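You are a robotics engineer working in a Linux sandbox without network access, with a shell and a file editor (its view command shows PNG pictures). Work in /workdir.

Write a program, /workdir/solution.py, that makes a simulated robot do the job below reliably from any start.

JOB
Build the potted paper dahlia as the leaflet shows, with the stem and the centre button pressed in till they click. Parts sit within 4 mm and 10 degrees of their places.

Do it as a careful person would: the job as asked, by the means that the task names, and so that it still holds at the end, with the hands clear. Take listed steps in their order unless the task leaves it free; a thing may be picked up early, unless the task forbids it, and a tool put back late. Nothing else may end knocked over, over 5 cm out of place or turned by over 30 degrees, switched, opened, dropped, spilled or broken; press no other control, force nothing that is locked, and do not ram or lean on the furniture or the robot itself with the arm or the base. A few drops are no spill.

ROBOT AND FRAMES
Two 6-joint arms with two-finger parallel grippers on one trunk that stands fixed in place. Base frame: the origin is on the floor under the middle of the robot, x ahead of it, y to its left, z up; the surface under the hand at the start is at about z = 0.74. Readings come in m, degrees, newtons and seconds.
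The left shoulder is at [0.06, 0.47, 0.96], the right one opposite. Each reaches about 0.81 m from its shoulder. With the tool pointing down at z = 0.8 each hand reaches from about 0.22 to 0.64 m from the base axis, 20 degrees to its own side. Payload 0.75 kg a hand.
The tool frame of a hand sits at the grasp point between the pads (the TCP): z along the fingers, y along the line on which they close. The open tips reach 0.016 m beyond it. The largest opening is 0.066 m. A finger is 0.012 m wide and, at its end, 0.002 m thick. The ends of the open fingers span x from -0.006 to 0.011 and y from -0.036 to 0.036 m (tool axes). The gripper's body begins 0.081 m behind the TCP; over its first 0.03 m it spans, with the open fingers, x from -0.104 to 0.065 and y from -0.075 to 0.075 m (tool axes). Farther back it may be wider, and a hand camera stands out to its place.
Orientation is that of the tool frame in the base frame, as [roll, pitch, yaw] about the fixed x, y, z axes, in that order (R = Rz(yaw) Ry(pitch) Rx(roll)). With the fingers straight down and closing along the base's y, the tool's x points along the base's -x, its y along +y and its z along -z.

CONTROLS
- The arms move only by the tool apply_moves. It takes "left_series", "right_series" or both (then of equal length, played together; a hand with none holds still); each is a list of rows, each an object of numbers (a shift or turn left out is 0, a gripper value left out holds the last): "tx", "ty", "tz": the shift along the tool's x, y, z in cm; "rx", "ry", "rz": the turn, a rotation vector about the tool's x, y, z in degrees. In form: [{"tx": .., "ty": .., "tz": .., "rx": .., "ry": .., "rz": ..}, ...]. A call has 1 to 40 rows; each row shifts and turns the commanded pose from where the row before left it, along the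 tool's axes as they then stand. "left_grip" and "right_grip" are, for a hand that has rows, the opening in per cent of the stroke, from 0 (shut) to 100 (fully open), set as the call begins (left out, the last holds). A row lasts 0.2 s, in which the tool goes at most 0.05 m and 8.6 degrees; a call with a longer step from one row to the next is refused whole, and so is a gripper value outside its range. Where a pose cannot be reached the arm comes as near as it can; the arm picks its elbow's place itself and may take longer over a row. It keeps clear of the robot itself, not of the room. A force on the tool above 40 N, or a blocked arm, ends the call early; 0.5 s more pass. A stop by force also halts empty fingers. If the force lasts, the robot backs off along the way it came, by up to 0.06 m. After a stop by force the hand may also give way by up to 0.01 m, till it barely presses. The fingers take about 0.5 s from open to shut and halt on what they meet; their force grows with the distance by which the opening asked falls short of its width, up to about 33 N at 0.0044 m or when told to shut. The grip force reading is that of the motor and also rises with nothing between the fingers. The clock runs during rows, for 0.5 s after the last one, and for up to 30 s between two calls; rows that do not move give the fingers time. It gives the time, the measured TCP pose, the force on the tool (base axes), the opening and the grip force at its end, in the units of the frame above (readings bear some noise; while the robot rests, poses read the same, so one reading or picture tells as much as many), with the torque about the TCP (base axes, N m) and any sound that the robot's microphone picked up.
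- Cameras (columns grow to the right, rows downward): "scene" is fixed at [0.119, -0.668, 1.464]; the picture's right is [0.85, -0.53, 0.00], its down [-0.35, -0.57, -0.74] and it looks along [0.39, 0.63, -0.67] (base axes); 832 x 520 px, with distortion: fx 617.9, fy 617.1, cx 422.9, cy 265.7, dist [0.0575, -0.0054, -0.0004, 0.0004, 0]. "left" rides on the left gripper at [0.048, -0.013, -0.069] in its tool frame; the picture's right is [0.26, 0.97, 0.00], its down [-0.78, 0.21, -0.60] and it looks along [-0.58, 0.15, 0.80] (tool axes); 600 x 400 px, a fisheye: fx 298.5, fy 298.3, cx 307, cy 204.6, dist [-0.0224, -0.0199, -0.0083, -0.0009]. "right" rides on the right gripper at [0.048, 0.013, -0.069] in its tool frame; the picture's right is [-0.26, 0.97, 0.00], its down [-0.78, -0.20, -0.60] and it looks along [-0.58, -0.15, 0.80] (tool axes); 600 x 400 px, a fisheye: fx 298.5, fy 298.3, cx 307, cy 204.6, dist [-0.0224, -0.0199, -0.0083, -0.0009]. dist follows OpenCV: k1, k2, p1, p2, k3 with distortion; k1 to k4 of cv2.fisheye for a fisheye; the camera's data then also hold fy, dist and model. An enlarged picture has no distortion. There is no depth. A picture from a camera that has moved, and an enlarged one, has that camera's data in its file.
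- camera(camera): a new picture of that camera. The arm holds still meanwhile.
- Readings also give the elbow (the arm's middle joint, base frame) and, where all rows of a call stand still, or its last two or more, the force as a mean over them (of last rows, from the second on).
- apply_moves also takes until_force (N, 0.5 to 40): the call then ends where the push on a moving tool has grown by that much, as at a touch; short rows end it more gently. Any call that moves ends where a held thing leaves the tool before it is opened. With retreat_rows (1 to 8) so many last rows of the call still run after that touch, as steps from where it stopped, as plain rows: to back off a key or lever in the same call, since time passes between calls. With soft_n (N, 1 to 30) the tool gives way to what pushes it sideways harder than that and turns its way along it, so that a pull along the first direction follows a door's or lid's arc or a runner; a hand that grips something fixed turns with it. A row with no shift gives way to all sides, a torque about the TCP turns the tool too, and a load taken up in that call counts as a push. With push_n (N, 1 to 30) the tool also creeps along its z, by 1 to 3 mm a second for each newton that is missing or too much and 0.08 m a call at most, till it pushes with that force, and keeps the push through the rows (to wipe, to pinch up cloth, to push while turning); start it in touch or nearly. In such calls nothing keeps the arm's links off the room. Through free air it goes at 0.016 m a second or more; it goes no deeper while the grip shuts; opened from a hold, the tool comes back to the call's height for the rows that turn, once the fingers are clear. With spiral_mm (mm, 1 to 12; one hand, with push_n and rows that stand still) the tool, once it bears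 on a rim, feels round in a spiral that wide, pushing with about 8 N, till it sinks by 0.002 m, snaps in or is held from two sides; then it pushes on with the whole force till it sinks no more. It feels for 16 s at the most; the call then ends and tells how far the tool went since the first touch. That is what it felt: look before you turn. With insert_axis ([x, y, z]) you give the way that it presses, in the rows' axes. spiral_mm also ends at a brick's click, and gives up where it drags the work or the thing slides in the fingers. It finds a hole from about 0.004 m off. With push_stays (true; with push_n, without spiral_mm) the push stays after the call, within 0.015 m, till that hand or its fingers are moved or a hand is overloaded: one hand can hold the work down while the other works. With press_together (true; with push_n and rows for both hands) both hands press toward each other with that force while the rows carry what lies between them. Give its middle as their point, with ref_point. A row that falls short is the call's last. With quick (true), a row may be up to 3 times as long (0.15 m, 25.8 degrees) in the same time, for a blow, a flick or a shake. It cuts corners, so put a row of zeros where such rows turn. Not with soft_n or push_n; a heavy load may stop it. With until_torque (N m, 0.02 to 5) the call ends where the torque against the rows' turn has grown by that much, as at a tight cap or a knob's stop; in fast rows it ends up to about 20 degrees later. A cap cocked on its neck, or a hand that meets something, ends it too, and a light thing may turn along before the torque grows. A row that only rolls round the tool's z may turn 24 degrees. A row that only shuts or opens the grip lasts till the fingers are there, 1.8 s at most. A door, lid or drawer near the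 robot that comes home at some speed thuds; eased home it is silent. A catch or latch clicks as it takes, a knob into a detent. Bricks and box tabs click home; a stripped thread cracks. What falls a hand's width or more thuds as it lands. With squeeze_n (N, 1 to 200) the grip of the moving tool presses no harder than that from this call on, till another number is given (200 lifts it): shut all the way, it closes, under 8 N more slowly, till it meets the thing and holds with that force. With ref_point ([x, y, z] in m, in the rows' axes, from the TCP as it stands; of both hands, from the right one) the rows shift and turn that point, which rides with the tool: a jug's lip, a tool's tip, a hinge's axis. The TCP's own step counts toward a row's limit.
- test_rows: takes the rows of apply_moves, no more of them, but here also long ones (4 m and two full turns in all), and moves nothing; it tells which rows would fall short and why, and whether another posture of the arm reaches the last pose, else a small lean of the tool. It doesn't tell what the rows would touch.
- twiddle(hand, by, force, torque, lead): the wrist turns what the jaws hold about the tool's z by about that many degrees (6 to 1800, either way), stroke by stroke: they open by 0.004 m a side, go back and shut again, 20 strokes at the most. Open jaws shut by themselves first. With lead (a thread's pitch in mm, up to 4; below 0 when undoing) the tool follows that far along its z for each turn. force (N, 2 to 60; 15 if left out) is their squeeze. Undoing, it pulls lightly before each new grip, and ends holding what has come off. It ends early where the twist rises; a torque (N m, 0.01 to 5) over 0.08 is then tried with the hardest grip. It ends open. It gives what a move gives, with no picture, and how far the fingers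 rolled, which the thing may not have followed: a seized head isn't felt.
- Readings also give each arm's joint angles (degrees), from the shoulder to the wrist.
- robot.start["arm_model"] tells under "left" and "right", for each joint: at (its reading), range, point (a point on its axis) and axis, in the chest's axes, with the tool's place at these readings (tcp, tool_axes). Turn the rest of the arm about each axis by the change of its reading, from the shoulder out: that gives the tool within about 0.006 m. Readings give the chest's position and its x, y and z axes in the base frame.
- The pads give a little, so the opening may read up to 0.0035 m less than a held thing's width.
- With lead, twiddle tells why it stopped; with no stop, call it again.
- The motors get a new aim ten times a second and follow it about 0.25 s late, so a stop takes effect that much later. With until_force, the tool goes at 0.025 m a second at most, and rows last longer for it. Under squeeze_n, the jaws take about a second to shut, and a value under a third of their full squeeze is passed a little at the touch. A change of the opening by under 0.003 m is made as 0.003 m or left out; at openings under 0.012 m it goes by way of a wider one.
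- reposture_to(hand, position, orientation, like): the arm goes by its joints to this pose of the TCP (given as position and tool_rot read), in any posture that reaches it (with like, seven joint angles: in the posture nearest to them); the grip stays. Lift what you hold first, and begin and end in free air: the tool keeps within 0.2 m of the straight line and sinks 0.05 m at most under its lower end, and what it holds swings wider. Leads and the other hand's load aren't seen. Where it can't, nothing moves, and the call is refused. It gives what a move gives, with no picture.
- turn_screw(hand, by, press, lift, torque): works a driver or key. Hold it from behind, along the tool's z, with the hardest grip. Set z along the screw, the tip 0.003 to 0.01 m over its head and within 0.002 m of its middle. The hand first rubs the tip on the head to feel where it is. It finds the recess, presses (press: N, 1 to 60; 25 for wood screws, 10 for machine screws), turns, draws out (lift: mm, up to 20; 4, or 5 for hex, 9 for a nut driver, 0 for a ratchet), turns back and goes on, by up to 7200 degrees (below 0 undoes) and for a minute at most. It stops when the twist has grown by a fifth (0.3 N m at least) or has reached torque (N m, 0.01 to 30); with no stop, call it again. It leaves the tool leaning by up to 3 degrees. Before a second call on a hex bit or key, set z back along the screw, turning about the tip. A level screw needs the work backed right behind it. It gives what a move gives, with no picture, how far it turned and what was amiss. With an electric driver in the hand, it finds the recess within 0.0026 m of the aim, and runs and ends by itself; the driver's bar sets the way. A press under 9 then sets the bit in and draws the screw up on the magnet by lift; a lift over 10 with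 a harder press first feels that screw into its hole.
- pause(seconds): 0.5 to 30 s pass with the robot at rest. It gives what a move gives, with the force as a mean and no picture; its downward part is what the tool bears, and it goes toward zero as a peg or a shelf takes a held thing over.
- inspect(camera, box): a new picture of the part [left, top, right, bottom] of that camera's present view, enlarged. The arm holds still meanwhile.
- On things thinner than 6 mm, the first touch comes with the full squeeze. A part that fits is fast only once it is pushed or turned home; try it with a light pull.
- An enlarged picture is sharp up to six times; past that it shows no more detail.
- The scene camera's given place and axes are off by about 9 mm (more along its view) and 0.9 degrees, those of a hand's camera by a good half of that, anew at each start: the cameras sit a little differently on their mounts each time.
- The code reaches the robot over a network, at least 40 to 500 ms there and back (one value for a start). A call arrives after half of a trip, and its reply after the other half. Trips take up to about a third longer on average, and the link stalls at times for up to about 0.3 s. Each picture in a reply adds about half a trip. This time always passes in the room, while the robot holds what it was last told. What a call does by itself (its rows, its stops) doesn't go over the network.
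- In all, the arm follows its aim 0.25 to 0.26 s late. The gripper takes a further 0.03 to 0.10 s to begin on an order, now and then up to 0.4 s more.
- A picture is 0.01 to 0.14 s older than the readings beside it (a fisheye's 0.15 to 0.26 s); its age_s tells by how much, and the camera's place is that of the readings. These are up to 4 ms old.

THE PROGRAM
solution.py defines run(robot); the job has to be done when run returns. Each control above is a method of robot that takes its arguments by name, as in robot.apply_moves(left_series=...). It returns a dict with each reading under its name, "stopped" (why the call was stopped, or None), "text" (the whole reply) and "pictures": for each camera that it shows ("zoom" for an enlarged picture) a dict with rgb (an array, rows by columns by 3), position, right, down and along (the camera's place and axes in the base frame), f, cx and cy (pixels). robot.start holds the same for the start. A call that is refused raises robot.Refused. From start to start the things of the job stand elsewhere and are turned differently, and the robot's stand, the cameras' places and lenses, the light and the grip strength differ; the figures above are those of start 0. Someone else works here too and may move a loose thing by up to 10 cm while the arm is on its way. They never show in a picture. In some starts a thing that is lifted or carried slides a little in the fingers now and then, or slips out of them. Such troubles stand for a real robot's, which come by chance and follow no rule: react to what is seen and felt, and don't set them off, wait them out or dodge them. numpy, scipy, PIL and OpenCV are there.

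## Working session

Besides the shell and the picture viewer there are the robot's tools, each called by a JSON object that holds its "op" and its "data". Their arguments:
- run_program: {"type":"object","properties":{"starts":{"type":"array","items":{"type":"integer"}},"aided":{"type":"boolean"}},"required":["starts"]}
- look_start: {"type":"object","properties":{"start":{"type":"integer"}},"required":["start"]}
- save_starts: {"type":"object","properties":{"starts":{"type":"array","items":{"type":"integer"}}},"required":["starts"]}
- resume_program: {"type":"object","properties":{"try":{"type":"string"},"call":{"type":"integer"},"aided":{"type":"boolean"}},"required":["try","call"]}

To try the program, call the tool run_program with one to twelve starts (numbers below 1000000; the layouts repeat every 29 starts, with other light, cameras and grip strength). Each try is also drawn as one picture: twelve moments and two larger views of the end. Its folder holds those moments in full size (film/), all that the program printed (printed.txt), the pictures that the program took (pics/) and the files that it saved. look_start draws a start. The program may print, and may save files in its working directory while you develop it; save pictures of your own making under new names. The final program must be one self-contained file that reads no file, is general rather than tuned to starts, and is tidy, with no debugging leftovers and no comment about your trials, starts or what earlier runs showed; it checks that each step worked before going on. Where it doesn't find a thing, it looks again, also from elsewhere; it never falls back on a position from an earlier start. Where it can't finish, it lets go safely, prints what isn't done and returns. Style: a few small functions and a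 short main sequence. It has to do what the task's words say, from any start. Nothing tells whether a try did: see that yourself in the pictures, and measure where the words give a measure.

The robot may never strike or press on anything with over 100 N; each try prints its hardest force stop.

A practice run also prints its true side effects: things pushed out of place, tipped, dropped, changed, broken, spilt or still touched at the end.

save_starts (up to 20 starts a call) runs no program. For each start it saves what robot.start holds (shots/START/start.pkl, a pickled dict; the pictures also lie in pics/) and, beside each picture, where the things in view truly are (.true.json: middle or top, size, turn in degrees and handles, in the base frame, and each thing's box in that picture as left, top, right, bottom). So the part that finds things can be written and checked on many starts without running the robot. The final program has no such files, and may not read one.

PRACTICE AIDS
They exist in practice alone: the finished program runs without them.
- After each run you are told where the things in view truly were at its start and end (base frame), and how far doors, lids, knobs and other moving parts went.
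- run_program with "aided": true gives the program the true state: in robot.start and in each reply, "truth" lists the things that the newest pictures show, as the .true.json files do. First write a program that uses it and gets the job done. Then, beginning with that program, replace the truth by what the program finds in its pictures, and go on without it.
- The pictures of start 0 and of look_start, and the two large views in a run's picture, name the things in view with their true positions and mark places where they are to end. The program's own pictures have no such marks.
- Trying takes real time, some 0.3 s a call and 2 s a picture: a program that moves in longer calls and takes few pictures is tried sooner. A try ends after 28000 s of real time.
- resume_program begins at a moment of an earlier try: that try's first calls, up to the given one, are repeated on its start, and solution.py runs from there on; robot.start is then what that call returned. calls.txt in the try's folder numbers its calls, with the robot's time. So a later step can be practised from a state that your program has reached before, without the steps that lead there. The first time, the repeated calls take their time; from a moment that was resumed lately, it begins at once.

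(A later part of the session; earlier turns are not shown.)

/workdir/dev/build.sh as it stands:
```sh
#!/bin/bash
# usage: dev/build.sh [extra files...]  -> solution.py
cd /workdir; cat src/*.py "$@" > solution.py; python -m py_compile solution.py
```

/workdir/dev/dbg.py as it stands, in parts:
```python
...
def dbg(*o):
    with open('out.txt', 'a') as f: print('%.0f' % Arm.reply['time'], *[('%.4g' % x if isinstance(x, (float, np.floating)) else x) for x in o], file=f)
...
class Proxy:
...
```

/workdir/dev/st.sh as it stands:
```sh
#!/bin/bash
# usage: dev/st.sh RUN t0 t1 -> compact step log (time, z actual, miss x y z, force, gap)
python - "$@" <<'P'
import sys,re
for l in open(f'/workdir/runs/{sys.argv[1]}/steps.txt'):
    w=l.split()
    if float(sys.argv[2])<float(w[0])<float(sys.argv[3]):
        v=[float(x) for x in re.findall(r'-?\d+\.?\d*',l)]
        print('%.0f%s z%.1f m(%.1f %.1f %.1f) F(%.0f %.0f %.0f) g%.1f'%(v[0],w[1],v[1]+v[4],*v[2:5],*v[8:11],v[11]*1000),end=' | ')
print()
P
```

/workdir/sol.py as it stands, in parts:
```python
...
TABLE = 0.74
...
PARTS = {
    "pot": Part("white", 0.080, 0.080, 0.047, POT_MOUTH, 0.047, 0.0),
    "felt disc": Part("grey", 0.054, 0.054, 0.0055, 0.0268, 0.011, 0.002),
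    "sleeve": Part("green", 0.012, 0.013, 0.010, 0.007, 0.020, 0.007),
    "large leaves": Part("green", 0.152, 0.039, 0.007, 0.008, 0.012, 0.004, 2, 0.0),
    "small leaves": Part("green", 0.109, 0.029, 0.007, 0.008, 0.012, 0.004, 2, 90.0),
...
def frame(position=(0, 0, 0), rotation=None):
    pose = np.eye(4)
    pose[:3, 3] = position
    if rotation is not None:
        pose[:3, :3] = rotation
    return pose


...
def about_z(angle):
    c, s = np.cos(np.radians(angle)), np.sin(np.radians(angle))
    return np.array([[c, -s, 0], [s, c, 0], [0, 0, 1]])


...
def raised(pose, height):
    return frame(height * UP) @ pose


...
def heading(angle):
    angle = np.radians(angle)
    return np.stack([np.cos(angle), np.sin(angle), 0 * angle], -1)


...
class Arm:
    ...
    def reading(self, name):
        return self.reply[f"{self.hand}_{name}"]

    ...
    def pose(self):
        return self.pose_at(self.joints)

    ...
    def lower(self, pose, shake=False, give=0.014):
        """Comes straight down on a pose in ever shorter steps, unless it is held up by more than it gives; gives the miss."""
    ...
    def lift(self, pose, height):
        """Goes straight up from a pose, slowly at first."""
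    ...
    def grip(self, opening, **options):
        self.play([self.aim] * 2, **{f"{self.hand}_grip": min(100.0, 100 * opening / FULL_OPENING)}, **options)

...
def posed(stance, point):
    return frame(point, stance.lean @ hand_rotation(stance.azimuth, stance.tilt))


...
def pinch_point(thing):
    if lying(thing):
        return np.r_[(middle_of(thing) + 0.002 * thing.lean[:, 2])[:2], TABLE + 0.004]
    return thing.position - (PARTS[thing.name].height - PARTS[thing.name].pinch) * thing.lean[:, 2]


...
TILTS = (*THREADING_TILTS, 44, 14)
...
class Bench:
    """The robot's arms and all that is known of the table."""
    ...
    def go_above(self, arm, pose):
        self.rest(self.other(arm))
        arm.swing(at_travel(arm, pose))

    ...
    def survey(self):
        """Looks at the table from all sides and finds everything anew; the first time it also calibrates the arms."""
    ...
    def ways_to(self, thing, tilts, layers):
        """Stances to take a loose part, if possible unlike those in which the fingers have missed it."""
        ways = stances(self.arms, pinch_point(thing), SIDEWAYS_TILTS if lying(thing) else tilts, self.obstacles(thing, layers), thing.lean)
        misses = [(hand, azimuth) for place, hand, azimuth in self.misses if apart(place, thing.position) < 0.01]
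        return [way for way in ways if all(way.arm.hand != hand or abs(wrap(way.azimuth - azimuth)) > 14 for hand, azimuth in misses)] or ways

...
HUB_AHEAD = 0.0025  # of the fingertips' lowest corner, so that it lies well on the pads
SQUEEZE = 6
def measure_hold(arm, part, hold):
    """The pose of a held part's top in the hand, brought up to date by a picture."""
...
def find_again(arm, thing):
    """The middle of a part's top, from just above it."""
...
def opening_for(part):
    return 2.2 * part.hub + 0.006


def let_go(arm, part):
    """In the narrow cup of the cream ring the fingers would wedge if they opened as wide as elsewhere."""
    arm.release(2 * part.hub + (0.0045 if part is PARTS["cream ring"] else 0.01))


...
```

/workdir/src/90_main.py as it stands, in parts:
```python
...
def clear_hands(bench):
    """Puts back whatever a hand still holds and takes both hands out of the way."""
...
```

```bash
cd /workdir; cat > dev/e28.py <<'P'

def grasp2(bench, thing, stance, mode):
    arm, part = stance.arm, PARTS[thing.name]
    grasp = posed(stance, pinch_point(thing))
    bench.go_above(arm, grasp)
    arm.grip(opening_for(part))
    arm.lower(raised(grasp, 0.026), shake=True)
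    thing = thing._replace(position=find_again(arm, thing))
    grasp = posed(stance, pinch_point(thing) - HUB_AHEAD * thing.lean @ heading(stance.azimuth))
    if mode == 0:
        arm.lower(grasp, shake=True)
    else:
        arm.lower(raised(grasp, 0.0015), shake=True)
        arm.grip(2 * part.hub + (0.0025 if mode == 1 else 0.001))
        grasp = raised(grasp, TABLE + 0.0005 - pinch_point(thing)[2] + thing.position[2] - TABLE - part.height)
        arm.lower(grasp, shake=True, give=0.004)
    g0, z0, f0 = arm.reading('finger_gap'), arm.pose[2, 3], arm.reading('ft_force')[2]
    arm.grip(0.0, squeeze_n=SQUEEZE)
    arm.origin = grasp
    hold = np.linalg.inv(arm.pose) @ frame(thing.position, thing.lean @ about_z(thing.turn))
    z1 = arm.pose[2, 3]
    arm.lift(arm.origin, 0.04)
    hold = measure_hold(arm, part, hold)
    dbg('RES', thing.name.split()[0], mode, g0 * 1000, arm.reading('finger_gap') * 1000, (thing.position[2] - z0) * 1000, (thing.position[2] - z1) * 1000, f0, ((arm.pose @ hold)[2, 3] - arm.pose[2, 3]) * 1000, np.degrees(np.arccos((arm.pose @ hold)[2, 2])))
    arm.lower(raised(grasp, 0.003))
    let_go(arm, part)
    return thing

def run(robot):
    bench = Bench(Proxy(robot))
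    bench.survey()
    for name in ['cream ring', 'peach ring', 'coral ring', 'rose pink ring', 'crimson ring', 'calyx']:
        thing = [t for t in bench.loose if t.name == name][0]
        for mode in (0, 1, 2):
            try:
                thing = grasp2(bench, thing, bench.ways_to(thing, TILTS, None)[0], mode)
            except Mishap as m:
                dbg('MISHAP', m); clear_hands(bench)
P
dev/build.sh dev/dbg.py dev/e28.py
```

```text
(no output)
```

{"op": "run_program", "data": {"starts": [119,120,128], "aided": true}}

```text
start 119: the program ran to its end; ended at 1139 s after 949 calls; force stops 0; side effects: none; picture: runs/043_start119/film.png
truly, at the start (base frame, m): weighted clay pot middle [0.434, 0.071, 0.765], turned 98.0 degrees; felt soil disc middle [0.223, 0.124, 0.745], turned 165.0 degrees; stem sleeve middle [0.297, -0.006, 0.75], turned -53.0 degrees; large leaf pair middle [0.538, 0.319, 0.746], turned -99.0 degrees; stem sleeve middle [0.339, 0.169, 0.75], turned -58.0 degrees; small leaf pair middle [0.371, -0.138, 0.746], turned -109.0 degrees; stem sleeve middle [0.427, 0.297, 0.75], turned -26.0 degrees; star calyx middle [0.236, 0.228, 0.746], turned 165.0 degrees; crimson petal ring middle [0.262, 0.389, 0.745], turned -90.0 degrees; dark pink petal ring middle [0.495, -0.117, 0.746], turned -71.0 degrees; rose pink petal ring middle [0.239, -0.088, 0.748], turned -75.0 degrees; coral petal ring middle [0.421, 0.391, 0.749], turned 41.0 degrees; peach petal ring middle [0.422, 0.175, 0.749], turned -93.0 degrees; cream petal ring middle [0.307, 0.1, 0.749], turned -174.0 degrees; stamen ring middle [0.532, 0.048, 0.745], turned 73.0 degrees; flower stem middle [0.54, 0.15, 0.858], turned -15.0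 degrees
truly, at the end (base frame, m): weighted clay pot middle [0.434, 0.071, 0.765], turned 98.0 degrees; felt soil disc middle [0.223, 0.124, 0.745], turned 165.0 degrees; stem sleeve middle [0.297, -0.006, 0.75], turned -53.0 degrees; large leaf pair middle [0.538, 0.319, 0.746], turned -99.0 degrees; stem sleeve middle [0.339, 0.169, 0.75], turned -58.0 degrees; small leaf pair middle [0.371, -0.138, 0.746], turned -109.0 degrees; stem sleeve middle [0.427, 0.297, 0.75], turned -26.0 degrees; star calyx middle [0.234, 0.228, 0.746], turned 162.0 degrees; crimson petal ring middle [0.263, 0.39, 0.745], turned -88.0 degrees; dark pink petal ring middle [0.495, -0.117, 0.746], turned -71.0 degrees; rose pink petal ring middle [0.237, -0.081, 0.748], turned -68.0 degrees; coral petal ring middle [0.421, 0.393, 0.749], turned 43.0 degrees; peach petal ring middle [0.422, 0.179, 0.749], turned -95.0 degrees; cream petal ring middle [0.306, 0.097, 0.749], turned 164.0 degrees; stamen ring middle [0.532, 0.048, 0.745], turned 73.0 degrees; flower stem middle [0.54, 0.15, 0.858], turned -15.0 degrees

start 120: the program ran to its end; ended at 1134 s after 932 calls; force stops 0; side effects: none; picture: runs/043_start120/film.png
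truly, at the start (base frame, m): weighted clay pot middle [0.446, -0.053, 0.765], turned 145.0 degrees; felt soil disc middle [0.271, -0.159, 0.745], turned -90.0 degrees; stem sleeve middle [0.328, -0.109, 0.75], turned -50.0 degrees; large leaf pair middle [0.572, 0.188, 0.746], turned -88.0 degrees; stem sleeve middle [0.415, 0.121, 0.75], turned 163.0 degrees; small leaf pair middle [0.394, -0.231, 0.746], turned -88.0 degrees; stem sleeve middle [0.292, 0.011, 0.75], turned 58.0 degrees; star calyx middle [0.292, 0.081, 0.746], turned -65.0 degrees; crimson petal ring middle [0.289, 0.195, 0.745], turned -89.0 degrees; dark pink petal ring middle [0.523, -0.282, 0.746], turned -160.0 degrees; rose pink petal ring middle [0.303, -0.315, 0.748], turned -9.0 degrees; coral petal ring middle [0.472, 0.239, 0.749], turned 24.0 degrees; peach petal ring middle [0.565, -0.124, 0.749], turned -96.0 degrees; cream petal ring middle [0.474, 0.11, 0.749], turned -89.0 degrees; stamen ring middle [0.598, -0.026, 0.745], turned 154.0 degrees; flower stem middle [0.581, 0.05, 0.858], turned 3.0 degrees
truly, at the end (base frame, m): weighted clay pot middle [0.446, -0.053, 0.765], turned 145.0 degrees; felt soil disc middle [0.271, -0.159, 0.745], turned -90.0 degrees; stem sleeve middle [0.328, -0.109, 0.75], turned -50.0 degrees; large leaf pair middle [0.572, 0.188, 0.746], turned -88.0 degrees; stem sleeve middle [0.415, 0.121, 0.75], turned 163.0 degrees; small leaf pair middle [0.394, -0.231, 0.746], turned -88.0 degrees; stem sleeve middle [0.292, 0.011, 0.75], turned 58.0 degrees; star calyx middle [0.359, 0.053, 0.746], turned -66.0 degrees; crimson petal ring middle [0.295, 0.195, 0.745], turned -88.0 degrees; dark pink petal ring middle [0.523, -0.282, 0.746],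 turned -160.0 degrees; rose pink petal ring middle [0.305, -0.318, 0.748], turned -18.0 degrees; coral petal ring middle [0.467, 0.232, 0.749], turned 31.0 degrees; peach petal ring middle [0.56, -0.133, 0.749], turned -95.0 degrees; cream petal ring middle [0.468, 0.111, 0.749], turned -69.0 degrees; stamen ring middle [0.598, -0.026, 0.745], turned 154.0 degrees; flower stem middle [0.581, 0.05, 0.858], turned 3.0 degrees

start 128: the program ran to its end; ended at 1323 s after 958 calls; force stops 0; side effects: none; picture: runs/043_start128/film.png
truly, at the start (base frame, m): weighted clay pot middle [0.422, -0.032, 0.765], turned 71.0 degrees; felt soil disc middle [0.299, -0.103, 0.745], turned 16.0 degrees; stem sleeve middle [0.296, 0.067, 0.75], turned -160.0 degrees; large leaf pair middle [0.534, 0.194, 0.746], turned -83.0 degrees; stem sleeve middle [0.529, -0.078, 0.75], turned 74.0 degrees; small leaf pair middle [0.389, -0.238, 0.746], turned -73.0 degrees; stem sleeve middle [0.474, 0.053, 0.75], turned 175.0 degrees; star calyx middle [0.217, -0.053, 0.746], turned -173.0 degrees; crimson petal ring middle [0.25, 0.197, 0.745], turned -110.0 degrees; dark pink petal ring middle [0.521, -0.325, 0.746], turned 158.0 degrees; rose pink petal ring middle [0.249, -0.23, 0.748], turned 160.0 degrees; coral petal ring middle [0.395, 0.244, 0.749], turned -170.0 degrees; peach petal ring middle [0.534, -0.152, 0.749], turned 168.0 degrees; cream petal ring middle [0.408, 0.147, 0.749], turned 16.0 degrees; stamen ring middle [0.364, -0.127, 0.745], turned 11.0 degrees; flower stem middle [0.557, 0.035, 0.858], turned 16.0 degrees
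truly, at the end (base frame, m): weighted clay pot middle [0.422, -0.032, 0.765], turned 71.0 degrees; felt soil disc middle [0.299, -0.103, 0.745], turned 16.0 degrees; stem sleeve middle [0.296, 0.067, 0.75], turned -160.0 degrees; large leaf pair middle [0.534, 0.194, 0.746], turned -83.0 degrees; stem sleeve middle [0.529, -0.078, 0.75], turned 74.0 degrees; small leaf pair middle [0.389, -0.238, 0.746], turned -73.0 degrees; stem sleeve middle [0.474, 0.053, 0.75], turned 175.0 degrees; star calyx middle [0.219, -0.052, 0.746], turned -162.0 degrees; crimson petal ring middle [0.253, 0.198, 0.745], turned -102.0 degrees; dark pink petal ring middle [0.521, -0.325, 0.746], turned 158.0 degrees; rose pink petal ring middle [0.254, -0.229, 0.748], turned 153.0 degrees; coral petal ring middle [0.398, 0.237, 0.749], turned -175.0 degrees; peach petal ring middle [0.535, -0.154, 0.749], turned 177.0 degrees; cream petal ring middle [0.403, 0.145, 0.749], turned 33.0 degrees; stamen ring middle [0.364, -0.127, 0.745], turned 11.0 degrees; flower stem middle [0.557, 0.035, 0.858], turned 16.0 degrees
```

```bash
cd /workdir; grep -h -E "RES|MISHAP|REPLY" runs/043_start*/out.txt | cut -d' ' -f2- | sort -s -k2,3 | awk '{k=$2" "$3; a[k]=a[k] sprintf(" | g%.1f>%.1f d%.1f %.1f F%.0f m%.1f t%.0f",$4,$5,$6,$7,$8,$9,$10)} END{for(k in a) print k a[k]}' | sort
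```

```text
calyx 0 | g27.4>16.5 d6.7 6.9 F3 m4.9 t2 | g27.5>16.5 d6.3 7.1 F2 m5.6 t2 | g24.3>17.1 d6.0 7.0 F1 m7.0 t3
calyx 1 | g19.9>16.2 d9.1 9.6 F10 m8.3 t3 | g19.4>16.5 d8.2 8.4 F4 m7.3 t3 | g19.8>17.0 d7.6 7.7 F4 m7.8 t3
calyx 2 | g20.2>17.1 d8.6 8.7 F16 m8.0 t1 | g19.5>17.4 d7.6 7.7 F9 m8.4 t3
coral 0 | g24.6>16.2 d4.3 5.8 F8 m5.1 t2 | g25.2>17.4 d4.1 5.8 F4 m5.9 t0 | g25.1>16.3 d4.2 5.9 F6 m4.1 t1
coral 1 | g20.4>16.8 d5.9 6.5 F16 m6.6 t2 | g19.7>17.4 d5.8 6.3 F7 m5.9 t1 | g19.5>16.3 d6.3 6.6 F10 m5.1 t2
coral 2 | g18.5>17.1 d6.2 6.3 F12 m6.4 t2 | g19.1>17.4 d6.1 6.4 F9 m6.2 t1 | g18.9>16.3 d5.8 6.2 F6 m5.5 t1
cream 0 | g25.5>17.4 d1.1 4.1 F7 m2.7 t3 | g24.4>17.1 d1.0 3.4 F9 m4.5 t1 | g25.4>16.3 d1.3 4.3 F9 m3.9 t0
cream 1 | g19.9>17.1 d4.3 4.7 F7 m2.7 t3 | g19.4>16.5 d4.9 5.4 F9 m5.5 t1 | g18.9>16.3 d4.8 5.3 F11 m5.1 t2
cream 2 | g19.0>16.2 d4.2 5.0 F8 m3.0 t3 | g18.8>16.5 d4.8 5.2 F9 m5.1 t1 | g18.6>16.3 d5.0 5.5 F10 m5.5 t3
crimson 0 | g24.6>17.1 d6.8 7.1 F11 m6.9 t2 | g25.2>16.5 d6.8 7.0 F4 m3.6 t1 | g24.3>16.6 d6.3 7.0 F2 m4.8 t2
crimson 1 | g20.2>17.4 d7.3 7.4 F23 m7.3 t2 | g19.1>16.5 d7.1 7.4 F6 m5.7 t2 | g21.0>16.6 d6.9 7.2 F12 m5.2 t4
crimson 2 | g19.6>17.4 d7.3 7.3 F16 m7.0 t1 | g19.7>16.5 d7.2 7.5 F12 m5.6 t2
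peach 0 | g25.2>17.4 d2.9 4.7 F8 m4.4 t2 | g25.8>16.2 d3.1 6.0 F3 m3.8 t3 | g25.8>17.3 d3.0 4.5 F5 m3.6 t3
peach 1 | g21.6>17.1 d4.8 6.0 F11 m6.1 t2 | g21.5>16.2 d4.7 5.9 F6 m3.8 t3 | g21.0>17.3 d4.9 5.4 F7 m4.9 t2
peach 2 | g19.0>16.2 d5.8 6.7 F10 m6.6 t3 | g18.6>16.2 d6.2 6.9 F4 m6.9 t3 | g18.9>16.3 d5.7 6.2 F6 m6.0 t3
rose 0 | g24.9>17.4 d4.7 5.8 F1 m6.0 t2 | g24.6>17.4 d5.0 6.2 F9 m5.7 t2 | g24.0>17.3 d5.4 6.2 F8 m5.9 t3
rose 1 | g21.0>17.4 d5.8 6.2 F6 m6.4 t3 | g21.9>17.0 d6.0 6.6 F16 m5.9 t3
rose 2 | g19.3>17.6 d6.4 6.4 F6 m6.5 t3 | g18.0>16.5 d7.0 7.0 F17 m4.9 t1 | g18.7>16.3 d6.7 6.9 F14 m4.9 t1
stopped in | g0.0>1.0 d0.0 0.0 F0 m0.0 t0 | g0.0>1.0 d0.0 0.0 F0 m0.0 t0
the calyx | g0.0>0.0 d0.0 0.0 F0 m0.0 t0
the left | g0.0>0.0 d0.0 0.0 F0 m0.0 t0
the right | g0.0>0.0 d0.0 0.0 F0 m0.0 t0
```

```bash
cd /workdir && grep -h -B4 -A1 "REPLY" runs/043_start*/out.txt | cut -c1-170
```

```text
651 037_hover name rose pink ring shows 2.421 off [ 0.05 -1.3  -0.45] T TRUE rose [ 303 -315  748] yaw -9.0 tilt 0
666 038_hold shows 2 through 1.26 moved [ 2.67 -0.04 -0.6 ] at [ 3.97  0.04 -4.29] T TRUE rose [ 301 -317  786] yaw -10.0 tilt 1
666 RES rose 0 24.6 17.4 4.963 6.239 9.3 5.692 2.11
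704 039_hover name rose pink ring shows 2.369 off [-0.37 -1.07  0.41] T TRUE rose [ 303 -316  748] yaw -9.0 tilt 0
724 REPLY stopped in row 1 (right hand): the held thing left the tool; the commanded pose is now the measured one None
725 MISHAP the right arm was stopped
--
1005 045_hover name crimson ring shows 2.29 off [ 0.58 -1.09 -0.29] T TRUE crimson [251 196 745] yaw -107.0 tilt 0
1026 046_hold shows 2.036 through 1.257 moved [ 0.91 -0.87 -2.1 ] at [ 4.09  0.42 -3.63] T TRUE crimson [249 198 783] yaw -105.0 tilt 1
1026 RES crimson 1 21 16.6 6.892 7.235 12.2 5.19 3.57
1070 047_hover name crimson ring shows 2.286 off [ 2.57 -0.4  -0.1 ] T TRUE crimson [253 196 745] yaw -105.0 tilt 0
1091 REPLY stopped in row 1 (left hand): the held thing left the tool; the commanded pose is now the measured one None
1092 MISHAP the left arm was stopped
```

```bash
cd /workdir && dev/st.sh 043_start120 712 727; dev/st.sh 043_start128 1078 1094; grep -E " (72[0-5]|108[6-9]|109[0-2])\.[0-9] s" runs/043_start120/calls.txt | head -8
```

```text
712r z746.0 m(1.2 -0.1 0.2) F(-2 -0 2) g25.5 | 713r z745.1 m(2.4 0.7 0.6) F(0 -0 4) g25.2 | 716r z744.6 m(2.2 0.7 1.5) F(1 -1 2) g22.3 | 717r z743.9 m(2.8 1.1 2.5) F(-1 -1 12) g22.0 | 719r z743.8 m(3.1 1.4 3.3) F(-3 -2 16) g21.7 | 721r z745.7 m(-1.3 0.3 1.2) F(0 1 -3) g17.1 | 722r z751.5 m(-0.2 1.1 1.0) F(3 1 -2) g17.1 | 723r z761.9 m(0.1 -0.6 1.4) F(2 1 -3) g15.7 | 
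1078l z745.8 m(1.5 0.1 -0.1) F(-2 2 1) g24.6 | 1080l z744.8 m(0.7 -0.2 0.6) F(-2 2 0) g24.6 | 1081l z743.7 m(1.7 -0.9 1.0) F(-1 1 3) g24.6 | 1084l z742.5 m(1.0 -1.1 0.9) F(-1 1 5) g18.9 | 1085l z742.2 m(1.3 -1.6 2.5) F(-1 2 12) g18.9 | 1088l z744.5 m(-1.3 0.9 0.8) F(1 -1 -3) g16.3 | 1089l z749.6 m(-2.0 2.2 -0.1) F(0 -0 -4) g16.3 | 
586 720.3 s apply_moves
587 721.1 s apply_moves
588 722.0 s apply_moves
589 722.9 s apply_moves
590 724.2 s apply_moves
591 725.1 s reposture_to
894 1086.5 s apply_moves
895 1087.3 s apply_moves
```

```bash
cd /workdir && grep -h "leaning" runs/0{29,33,34,36,39,42}_start*/out.txt | grep -v felt | awk '{n=NF; print $3, $(n-3), $(n-2), $(n-1), $n}' | sort | awk '{a[$1]=a[$1] sprintf(" %.1f/%.1f",$3,$4)} END{for(k in a) print k,a[k]}' | cut -c1-260; grep -E " 19(4[89]|5[0-9])\.[0-9] s" runs/042_start117/calls.txt | head -5; cat dev/e22.py | head -30
```

```text
rose  0.6/0.9 1.5/0.9 1.6/1.1 1.8/1.2 1.8/1.3 1.9/1.3
small  0.0/0.8 0.0/0.8 0.0/0.8 0.0/0.8 0.0/1.2 1.0/0.8 1.2/0.9
calyx  0.0/0.8 0.0/0.9 0.0/0.9 0.0/0.9 0.0/0.9 0.0/0.9 0.0/0.9 0.0/0.9 0.0/0.9 0.0/0.9 0.0/0.9 0.0/0.9 0.0/0.9 0.0/0.9 0.0/0.9 0.0/0.9 0.0/0.9 0.0/0.9 0.0/0.9 1.5/0.7
cream  0.0/1.0 0.0/1.5 1.7/0.6 1.2/0.9 1.3/1.0 1.4/1.0 1.5/1.0 1.8/1.2
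large  0.0/1.1 1.5/1.1 1.6/1.0 1.6/1.0
coral  0.0/1.1 0.0/1.3 1.1/0.8 1.3/1.0 1.6/1.2 2.0/1.4
stamen  0.0/1.2 1.6/1.2 2.1/1.4
crimson  0.0/1.4 1.3/1.1
peach  1.6/1.0
1291 1949.6 s apply_moves
1292 1950.7 s reposture_to
1293 1951.8 s reposture_to
1294 1953.2 s apply_moves
1295 1954.4 s apply_moves

# inject drops during the swing toward the stem
MISHAPS = 9
RNG = [None]; DROPS = {}
_swing = Arm.swing
BENCH = [None]
_init = Bench.__init__
def init(self, robot):
    _init(self, robot); BENCH[0] = self
    RNG[0] = np.random.default_rng(int(abs(robot.start['left_position'][0]) * 1e4))
    for layer in [RNG[0].choice([1, 3, 5]), *RNG[0].choice([2, 4, 6, 7, 8, 9, 10, 11, 12, 13], 3, replace=False)]: DROPS[int(layer)] = RNG[0].uniform(0.3, 0.9)
    dbg('DROPS', DROPS)
Bench.__init__ = init
def swing(self, pose):
    b = BENCH[0]
    if b is not None and self.origin is not None and b.offered and len(b.built) in DROPS:
        share = DROPS.pop(len(b.built)); aims = list(self.path(self.reach(pose) - SAG, 0.02)); n = max(1, int(share * len(aims)) - 1)
        self.play(aims[:n]); self.origin = None
        dbg('INJECT', b.handled, self.pose[:3, 3] * 1000, 'from pot %.0f' % (apart(self.pose[:3, 3], b.pot) * 1000))
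        self.play(aims[n:n + 2] + [aims[min(n + 1, len(aims) - 1)]], **{f'{self.hand}_grip': 45.0})
        raise Mishap('of an injected drop')
    _swing(self, pose)
Arm.swing = swing
```

```bash
cd /workdir && ls src dev | head -120 && wc -l src/*.py && cat dev/build.sh dev/mksol.sh
```

```text
dev:
build.sh
cache_3317_1219.pkl
cache_3646_2037.pkl
cal010.pkl
calyx.pkl
camlib.py
colstat.py
common.py
data.py
dbg.py
e10.py
e11.py
e12.py
e13.py
e14.py
e15.py
e16.py
e17.py
e18.py
e19.py
e2.py
e20.py
e21.py
e22.py
e23.py
e24.py
e25.py
e26.py
e27.py
e28.py
e3.py
e4.py
e5.py
e6.py
e7.py
e8.py
e9.py
ed.py
end.py
fitmodel.py
gridview.py
kin.py
leafrect.py
lib.py
mksol.sh
obs.pkl
pnp.py
rec.sh
resume.py
save.py
show.sh
st.sh
t1.py
t10.py
t11.py
t12.py
t13.py
t14.py
t15.py
t16.py
t17.py
t18.py
t19.py
t2.py
t20.py
t21.py
t22.py
t23.py
t24.py
t25.py
t26.py
t27.py
t28.py
t29.py
t3.py
t30.py
t31.py
t32.py
t33.py
t34.py
t35.py
t36.py
t37.py
t38.pkl
t38.py
t39.py
t4.py
t40.py
t41.py
t42.py
t43.py
t44.py
t45.py
t46.py
t47.py
t48.py
t49.py
t5.py
t50.py
t51.py
t52.py
t53.py
t54.py
t55.py
t56.py
t6.py
t7.py
t8.py
t9.py
v1.py

src:
00_head.py
05_kit.py
10_geometry.py
20_view.py
30_find.py
35_fine.py
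37_fallen.py
   16 src/00_head.py
   34 src/05_kit.py
   99 src/10_geometry.py
   67 src/20_view.py
  148 src/30_find.py
  112 src/35_fine.py
   97 src/37_fallen.py
  200 src/40_arm.py
   70 src/50_calibrate.py
  101 src/60_plan.py
  266 src/70_bench.py
  453 src/80_steps.py
   52 src/90_main.py
 1715 total
#!/bin/bash
# usage: dev/build.sh [extra files...]  -> solution.py
cd /workdir; cat src/*.py "$@" > solution.py; python -m py_compile solution.py
#!/bin/bash
cd /workdir; cat src/*.py > sol.py; printf '\ndef dbg(*a,**k): pass\ndbg_step=dbg_reply=dbg_view=dbg_views=dbg_state=dbg\n' >> sol.py
```

```bash
cd /workdir && cat src/70_bench.py src/90_main.py
```

```text
# ---------------------------------------------------------------- what is where, and which way to take it

# x, y (to the hand's own side), z, skew and tilt of the poses from which the table is surveyed
LOOKOUTS = [(0.30, 0.14, 1.03, -20, 26), (0.38, 0.30, 1.06, -55, 42), (0.55, 0.28, 1.03, -25, 32), (0.45, 0.08, 1.04, -45, 40),
            (0.32, 0.12, 1.03, 60, 24), (0.36, 0.02, 1.06, 25, 44), (0.53, 0.12, 1.03, 50, 30), (0.48, 0.28, 1.03, 20, 40),
            (0.28, 0.28, 1.03, 35, 35)]
THREADING_TILTS = (30, 35, 26, 40, 21)
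TILTS = (*THREADING_TILTS, 44, 14)
SIDEWAYS_TILTS = (-47, -53, -60, -70)
GUIDED = 0.085  # how far a hand can go down the stem before its camera comes near the top


def perch(arm, x, y, z, skew, tilt):
    point = np.array([x, -SIDE[arm.hand] * y, z])
    return frame(point, hand_rotation(bearing(point - shoulder(arm.hand)) - SIDE[arm.hand] * skew, tilt))


def resting(arm):
    return perch(arm, 0.25, 0.42, 1.05, -25 if arm.aim[5] > 0 else 25, 20)


class Bench:
    """The robot's arms and all that is known of the table."""

    def __init__(self, robot):
        self.arms = [Arm(robot, hand) for hand in SIDE]
        self.loose, self.built, self.views = [], [], []
        self.misses = []  # place, hand and azimuth of each grasp that failed
        self.pot = self.holder = self.leaflet = self.table = self.turn = None
        self.planted = self.clicked = False
        self.handled, self.offered = None, False  # the name of the part that was taken last, and whether it has got to the stem
        for arm in self.arms:
            arm.reset(arm.reach(resting(arm)))

    def rest(self, arm):
        if apart(arm.pose[:3, 3], resting(arm)[:3, 3]) > 0.03:
            if arm.pose[2, 3] < TRAVEL - 0.012:
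                arm.lift(arm.pose, TRAVEL - arm.pose[2, 3])
            arm.swing(resting(arm))

    def go_above(self, arm, pose):
        self.rest(self.other(arm))
        arm.swing(at_travel(arm, pose))

    def find_pot(self, arm):
        """Looks for the pot with one hand."""
        seen = []
        for lookout in (LOOKOUTS[0], LOOKOUTS[4], LOOKOUTS[8]):
            arm.swing(perch(arm, *lookout))
            seen += sightings(arm.look())
        self.pot = next((thing.position for thing in gather(seen) if thing.name == "pot"), self.pot)

    def other(self, arm):
        return self.arms[arm is self.arms[0]]

    def survey(self):
        """Looks at the table from all sides and finds everything anew; the first time it also calibrates the arms."""
        shots = []
        for arm in self.arms:
            self.rest(self.other(arm))
            arm.grip(FULL_OPENING)
            for lookout in LOOKOUTS:
                arm.swing(perch(arm, *lookout))
                shots.append((arm, arm.shoot()))
            self.rest(arm)
        if not self.views:
            calibrate(self.arms, shots)
        self.views = [arm.view_of(picture) for arm, picture in shots]
        dbg_views('survey', self.views)
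        things = [thing for thing in gather([s for view in self.views for s in sightings(view)]) if thing.votes > 2]
        if self.leaflet is None:
            self.leaflet, self.table = leaflet_columns(self.views), table_outline(self.views)
        if self.planted and self.stack < STEM_TOP - 0.03:
            stem = find_upright_stem(self.views, self.pot, 0.16, [max(self.stack, STEM_TOP - 0.06) + 0.004, STEM_TOP - 0.004])
            self.pot = self.pot if stem is None else np.r_[stem[1, :2], PLASTER]
        elif not self.planted:
            self.pot = next((thing.position for thing in things if thing.name == "pot"), None)
            stem = find_upright_stem(self.views, np.array([0.5, 0.05]), 0.4, TABLE + np.array([0.07, 0.12, 0.17, 0.21]))
            self.holder = None if stem is None else np.r_[stem[1, :2], TABLE]
        dbg('survey', self.pot, self.holder, *[f'\n   {t.name} {t.position * 1000} {t.turn:.0f} {t.votes}' for t in things])
        if self.holder is None or self.pot is None:
            raise Mishap("the stem or the pot is not to be seen")
        self.find_parts(things)

    def find_parts(self, things):
        """Lists the parts that are still wanted. One that shows badly, or may have fallen, is sought by its hub."""
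        if any([t.name] == self.built[-1:] != ["sleeve"] and leaning(self.views, t.name, t.position) for t in things):
            self.built = self.built[:-1]  # the top layer has come off again
        wanted, self.loose = ORDER[len(self.built):], []
        seen = [thing for name in set(wanted) for thing in [t for t in things if t.name == name][:wanted.count(name)]]
        for thing in seen:
            if thing.name == "sleeve":
                thing = toppled(self.views, thing) or thing
            elif thing.name == self.handled:
                thing = leaning(self.views, thing.name, thing.position)
            if thing and all(apart(middle_of(thing), middle_of(other)) > 0.008 for other in self.loose):
                self.loose.append(thing)
        hubs = self.stray_hubs() if self.lost else []
        for misfit, name, index in sorted((tone_misfit(self.views, hub, name), name, index) for name in set(self.lost) for index, hub in enumerate(hubs)):
            if misfit < 0.25 and name in self.lost and all(np.linalg.norm(t.position - hubs[index]) > 0.008 for t in self.loose):
                self.loose.extend(filter(None, [leaning(self.views, name, hubs[index])]))
        self.loose.extend(t for t in seen if t.name in self.lost and t.name != "sleeve")
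        if self.offered and self.handled in self.lost and tone_misfit(self.views, self.seat, self.handled) < 0.35:
            self.count_in(self.handled)
        dbg('parts', 'lost', self.lost, 'built', len(self.built), [(t.name, t.position * 1000, turn_of(t.lean)) for t in self.loose if askew(t)])
        self.offered = False

    def stray_hubs(self):
        """Round things on the table and on the flower, apart from the holes of the pot and the holder."""
        hubs = round_things(self.views, np.array([0.45, 0.06]), 0.4, TABLE + np.arange(0.009, 0.05, 0.005))
        hubs += round_things(self.views, self.pot, 0.11, np.arange(SOIL + 0.004, self.stack + 0.04, 0.005))
        if "felt disc" in self.lost:
            hubs += round_things(self.views, np.array([0.45, 0.06]), 0.4, [TABLE + PARTS["felt disc"].height], [PARTS["felt disc"].hub])
        return [hub for hub in hubs if apart(hub, np.array([self.pot, self.holder])).min() > 0.01 and self.inside(hub) > -0.005]

    def count_in(self, name):
        self.built, self.handled, self.offered = [*self.built, name], None, False
        self.clicked = self.clicked and name != "button"

    @property
    def lost(self):
        return list((Counter(ORDER[len(self.built):]) - Counter(thing.name for thing in self.loose)).elements())

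    @property
    def seat(self):
        """Where the next layer's top belongs."""
        return np.r_[self.pot[:2], self.stack + PARTS[ORDER[len(self.built)]].height]

    @property
    def top(self):
        return np.r_[self.pot[:2], STEM_TOP]

    @property
    def stack(self):
        return seat_height(len(self.built))

    def fixtures(self):
        stem = [] if self.planted else [[*self.holder[:2], 0.008, TABLE + 0.23]]
        return np.vstack([self.leaflet, [*self.holder[:2], 0.04, TABLE + 0.037], *stem])

    def flower(self, layers):
        """The pot and the stem with so many layers, as upright columns."""
        columns, top = [[*self.pot[:2], 0.046, TABLE + 0.05], [*self.pot[:2], 0.008, STEM_TOP]], SOIL
        for name in ORDER[:layers]:
            top += PARTS[name].height
            columns.extend(footprint(Thing(name, np.r_[self.pot[:2], top], self.turn + PARTS[name].turn, 0)))
        return np.array(columns)

    @property
    def finished(self):
        return self.clicked and self.built == ORDER

    @property
    def layers(self):
        return len(self.built) if self.planted else None

    def obstacles(self, thing, layers):
        """All but this part that stands about with so many layers on the stem, or with the stem still in its holder."""
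        others = [footprint(t) for t in self.loose if t.name in ORDER[layers:] and apart(middle_of(t), middle_of(thing)) > 0.001]
        if layers is None:
            return np.vstack([self.fixtures(), self.flower(0)[:1], *others])
        return np.vstack([self.fixtures()[:len(self.leaflet) + 1], self.flower(layers), *others])

    def ways_to(self, thing, tilts, layers):
        """Stances to take a loose part, if possible unlike those in which the fingers have missed it."""
        ways = stances(self.arms, pinch_point(thing), SIDEWAYS_TILTS if lying(thing) else tilts, self.obstacles(thing, layers), thing.lean)
        misses = [(hand, azimuth) for place, hand, azimuth in self.misses if apart(place, thing.position) < 0.01]
        return [way for way in ways if all(way.arm.hand != hand or abs(wrap(way.azimuth - azimuth)) > 14 for hand, azimuth in misses)] or ways

    def ways_to_shift(self, thing):
        """Stances to take a lying sleeve without standing it up, best by its flanks or by its ends."""
        ways = stances(self.arms, pinch_point(thing), (*TILTS, 1), self.obstacles(thing, self.layers))
        ways = [way._replace(strain=way.strain + abs(wrap(way.azimuth - bearing(thing.lean[:, 2]), 90)) / 12) for way in ways]
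        return sorted(ways, key=lambda way: way.strain)

    def way_out(self, thing, layers):
        """The shift that gets a part out from under the robot's deck or the flower."""
        if under_deck(thing):
            return (under_deck(thing) + 0.006) * heading(0)
        outward, flower = heading(bearing(thing.position - self.pot)), self.flower(layers or 0)[2:]
        shift = np.zeros(3)
        while overlap(footprint(thing._replace(position=thing.position + shift)), flower[flower[:, 3] > thing.position[2]], 0.003):
            shift = shift + 0.005 * outward
        return shift

    def release_point(self, layer):
        """Where the fingertips let go of a layer."""
        return np.r_[self.pot[:2], max(seat_height(layer) + PARTS[ORDER[layer]].pinch + 0.004, STEM_TOP - GUIDED)]

    def route(self, thing, layer):
        """The best pair of stances to take a part and to thread it as that layer, turned as the leaflet shows; None if there is none."""
        if askew(thing) or self.way_out(thing, layer).any():
            return None
        part, point = PARTS[thing.name], self.release_point(layer)
        puts = stances(self.arms, point, THREADING_TILTS, self.leaflet)
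        routes = []
        for take in self.ways_to(thing, THREADING_TILTS, layer):
            for put in puts:
                off = wrap(thing.turn + put.azimuth - take.azimuth - self.turn - part.turn, period(part)) if part.tips else 0.0
                if put.arm is take.arm and put.tilt == take.tilt and abs(off) < 1.6 and take.strain + put.strain < TIGHT:
                    roll = skew_side(take, thing.position) != skew_side(put, point)
                    routes.append((take.strain + put.strain + 1.5 * roll, take, put))
        return min(routes, key=lambda route: route[0], default=None)

    def next_part(self):
        """The loose part that goes on next, with its route."""
        layer = len(self.built)
        choices = [(thing, self.route(thing, layer)) for thing in self.loose if thing.name == ORDER[layer]]
        if not choices:
            raise Mishap(f"the {ORDER[layer]} is not to be seen")
        return min(choices, key=lambda choice: choice[1][0] if choice[1] else np.inf)

    def choose_turn(self):
        """Turns the flower so that both pairs of leaves are easy to put on, and else as the leaflet does."""
        scores = {}
        for self.turn in range(0, 180, 15):
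            routes = [self.route(thing, ORDER.index(thing.name)) for thing in self.loose if PARTS[thing.name].tips == 2]
            scores[self.turn] = sum(route[0] if route else 10.0 for route in routes) + abs(self.turn - 90) / 200
        self.turn = min(scores, key=scores.get)

    def hemmed_in(self, thing):
        """Whether the growing flower would leave the hands no room at a part."""
        layer = last_layer(thing.name)
        return self.way_out(thing, layer).any() or self.effort(thing, layer) >= TIGHT

    def effort(self, thing, layers):
        return min((way.strain for way in self.ways_to(thing, TILTS, layers)), default=np.inf)

    def inside(self, spot):
        """How far a spot is from the table's edge."""
        return cv2.pointPolygonTest(self.table, spot[:2].tolist(), True)

    def has_room(self, spot, radius, obstacles):
        return self.inside(spot) > max(0.7 * radius, 0.03) and not overlap(np.array([[*spot[:2], radius]]), obstacles, 0.012)

    def free_spots(self, thing, arm):
        """Places on the table for a part's top, best first: near to where it is and to the arms, and not too near to the pot."""
        part, obstacles = PARTS[thing.name], self.obstacles(thing, self.layers)
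        threaders = [put.arm for put in stances(self.arms, self.release_point(last_layer(thing.name)), THREADING_TILTS, self.leaflet)[:1]]
        spots = np.array(list(product(np.arange(0.235, 0.6, 0.025), np.arange(-0.3, 0.41, 0.025), [TABLE + part.height])))
        costs = apart(spots, thing.position) + 3 * np.maximum(0.19 - apart(spots, self.pot), 0)
        costs += sum(5 * np.maximum(apart(spots, shoulder(each.hand)) - 0.57, 0) for each in [arm, *threaders])
        return [spot for spot in spots[np.argsort(costs)] if self.has_room(spot, max(part.width / 2, 0.016), obstacles)]

    def better_place(self, thing, ways):
        """One of these stances to take a part, one to put it down where it is handier, and the part as it lies there; None if there are none."""
        obstacles, takes = self.obstacles(thing, self.layers), {(way.arm, way.tilt): way for way in ways[::-1]}
        for take in sorted(takes.values(), key=lambda way: way.strain)[:3]:
            shifted = lying(thing) and take.tilt > 0
            for spot in self.free_spots(thing, take.arm)[:25]:
                tilts = take.tilt + np.array([0] if take.tilt > 0 else [0, 10, 18])
                drops = stances([take.arm], pinch_point(Thing(thing.name, spot, 0.0)), tilts, obstacles)
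                for drop in drops[:24:4] if shifted or PARTS[thing.name].tips == 2 else drops[:1]:
                    swung = drop.azimuth - take.azimuth
                    moved = Thing(thing.name, spot, thing.turn + swung, 0, about_z(swung) @ thing.lean @ about_z(-swung) if shifted else LEVEL)
                    if drop.strain < TIGHT and not overlap(footprint(moved), obstacles, 0.008) and self.handy(moved):
                        return take, drop, moved
        return None

    def handy(self, thing):
        """Whether a part has a route to the stem, or if it lies on its side, whether it can be stood up."""
        if lying(thing):
            return any(way.strain < 0.5 * TIGHT for end in both_ends(thing) for way in self.ways_to(end, TILTS, self.layers))
        return self.route(thing, last_layer(thing.name)) is not None


# ---------------------------------------------------------------- the job

MISHAPS = 12  # how many are put up with


def clear_hands(bench):
    """Puts back whatever a hand still holds and takes both hands out of the way."""
    for arm in sorted(bench.arms, key=lambda arm: arm.pose[2, 3]):
        arm.reset(arm.joints)
        arm.focus = np.zeros(3)
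        if arm.origin is not None and arm.reading("finger_gap") > 0.004:
            arm.lift(arm.pose, TRAVEL - arm.pose[2, 3])
            put_down(bench, arm, arm.origin)
        elif arm.origin is not None or arm.pose[2, 3] < TRAVEL - 0.012:
            arm.release(arm.reading("finger_gap") + 0.006)
    for arm in bench.arms:
        bench.rest(arm)


def build(bench):
    """Carries on from whatever is done already."""
    take_stock(bench)
    dbg_state(bench, 'surveyed')
    if not bench.planted:
        make_room(bench)
        plant_stem(bench)
        dbg_state(bench, 'planted')
    if not bench.clicked:
        press_home(bench)
    make_room(bench)
    while bench.built != ORDER:
        add_layer(bench)
        dbg_state(bench, str(len(bench.built)))
    if not bench.clicked:
        press_home(bench)


def run(robot):
    bench = Bench(robot)
    for attempt in range(MISHAPS + 2):
        try:
            clear_hands(bench)
            if bench.finished or attempt >= MISHAPS:
                break
            build(bench)
        except (Mishap, robot.Refused, ValueError) as mishap:  # the last comes from a picture with nothing in it to fit
            print(f"Starting over, because {mishap}.")
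            dbg('MISHAP', mishap)
    missing = ["the stem"] * (not bench.planted) + ORDER[len(bench.built):] + ["the last click"] * (not bench.clicked)
    print("The dahlia is built." if bench.finished else f"Not done: {', '.join(missing)}.")
```

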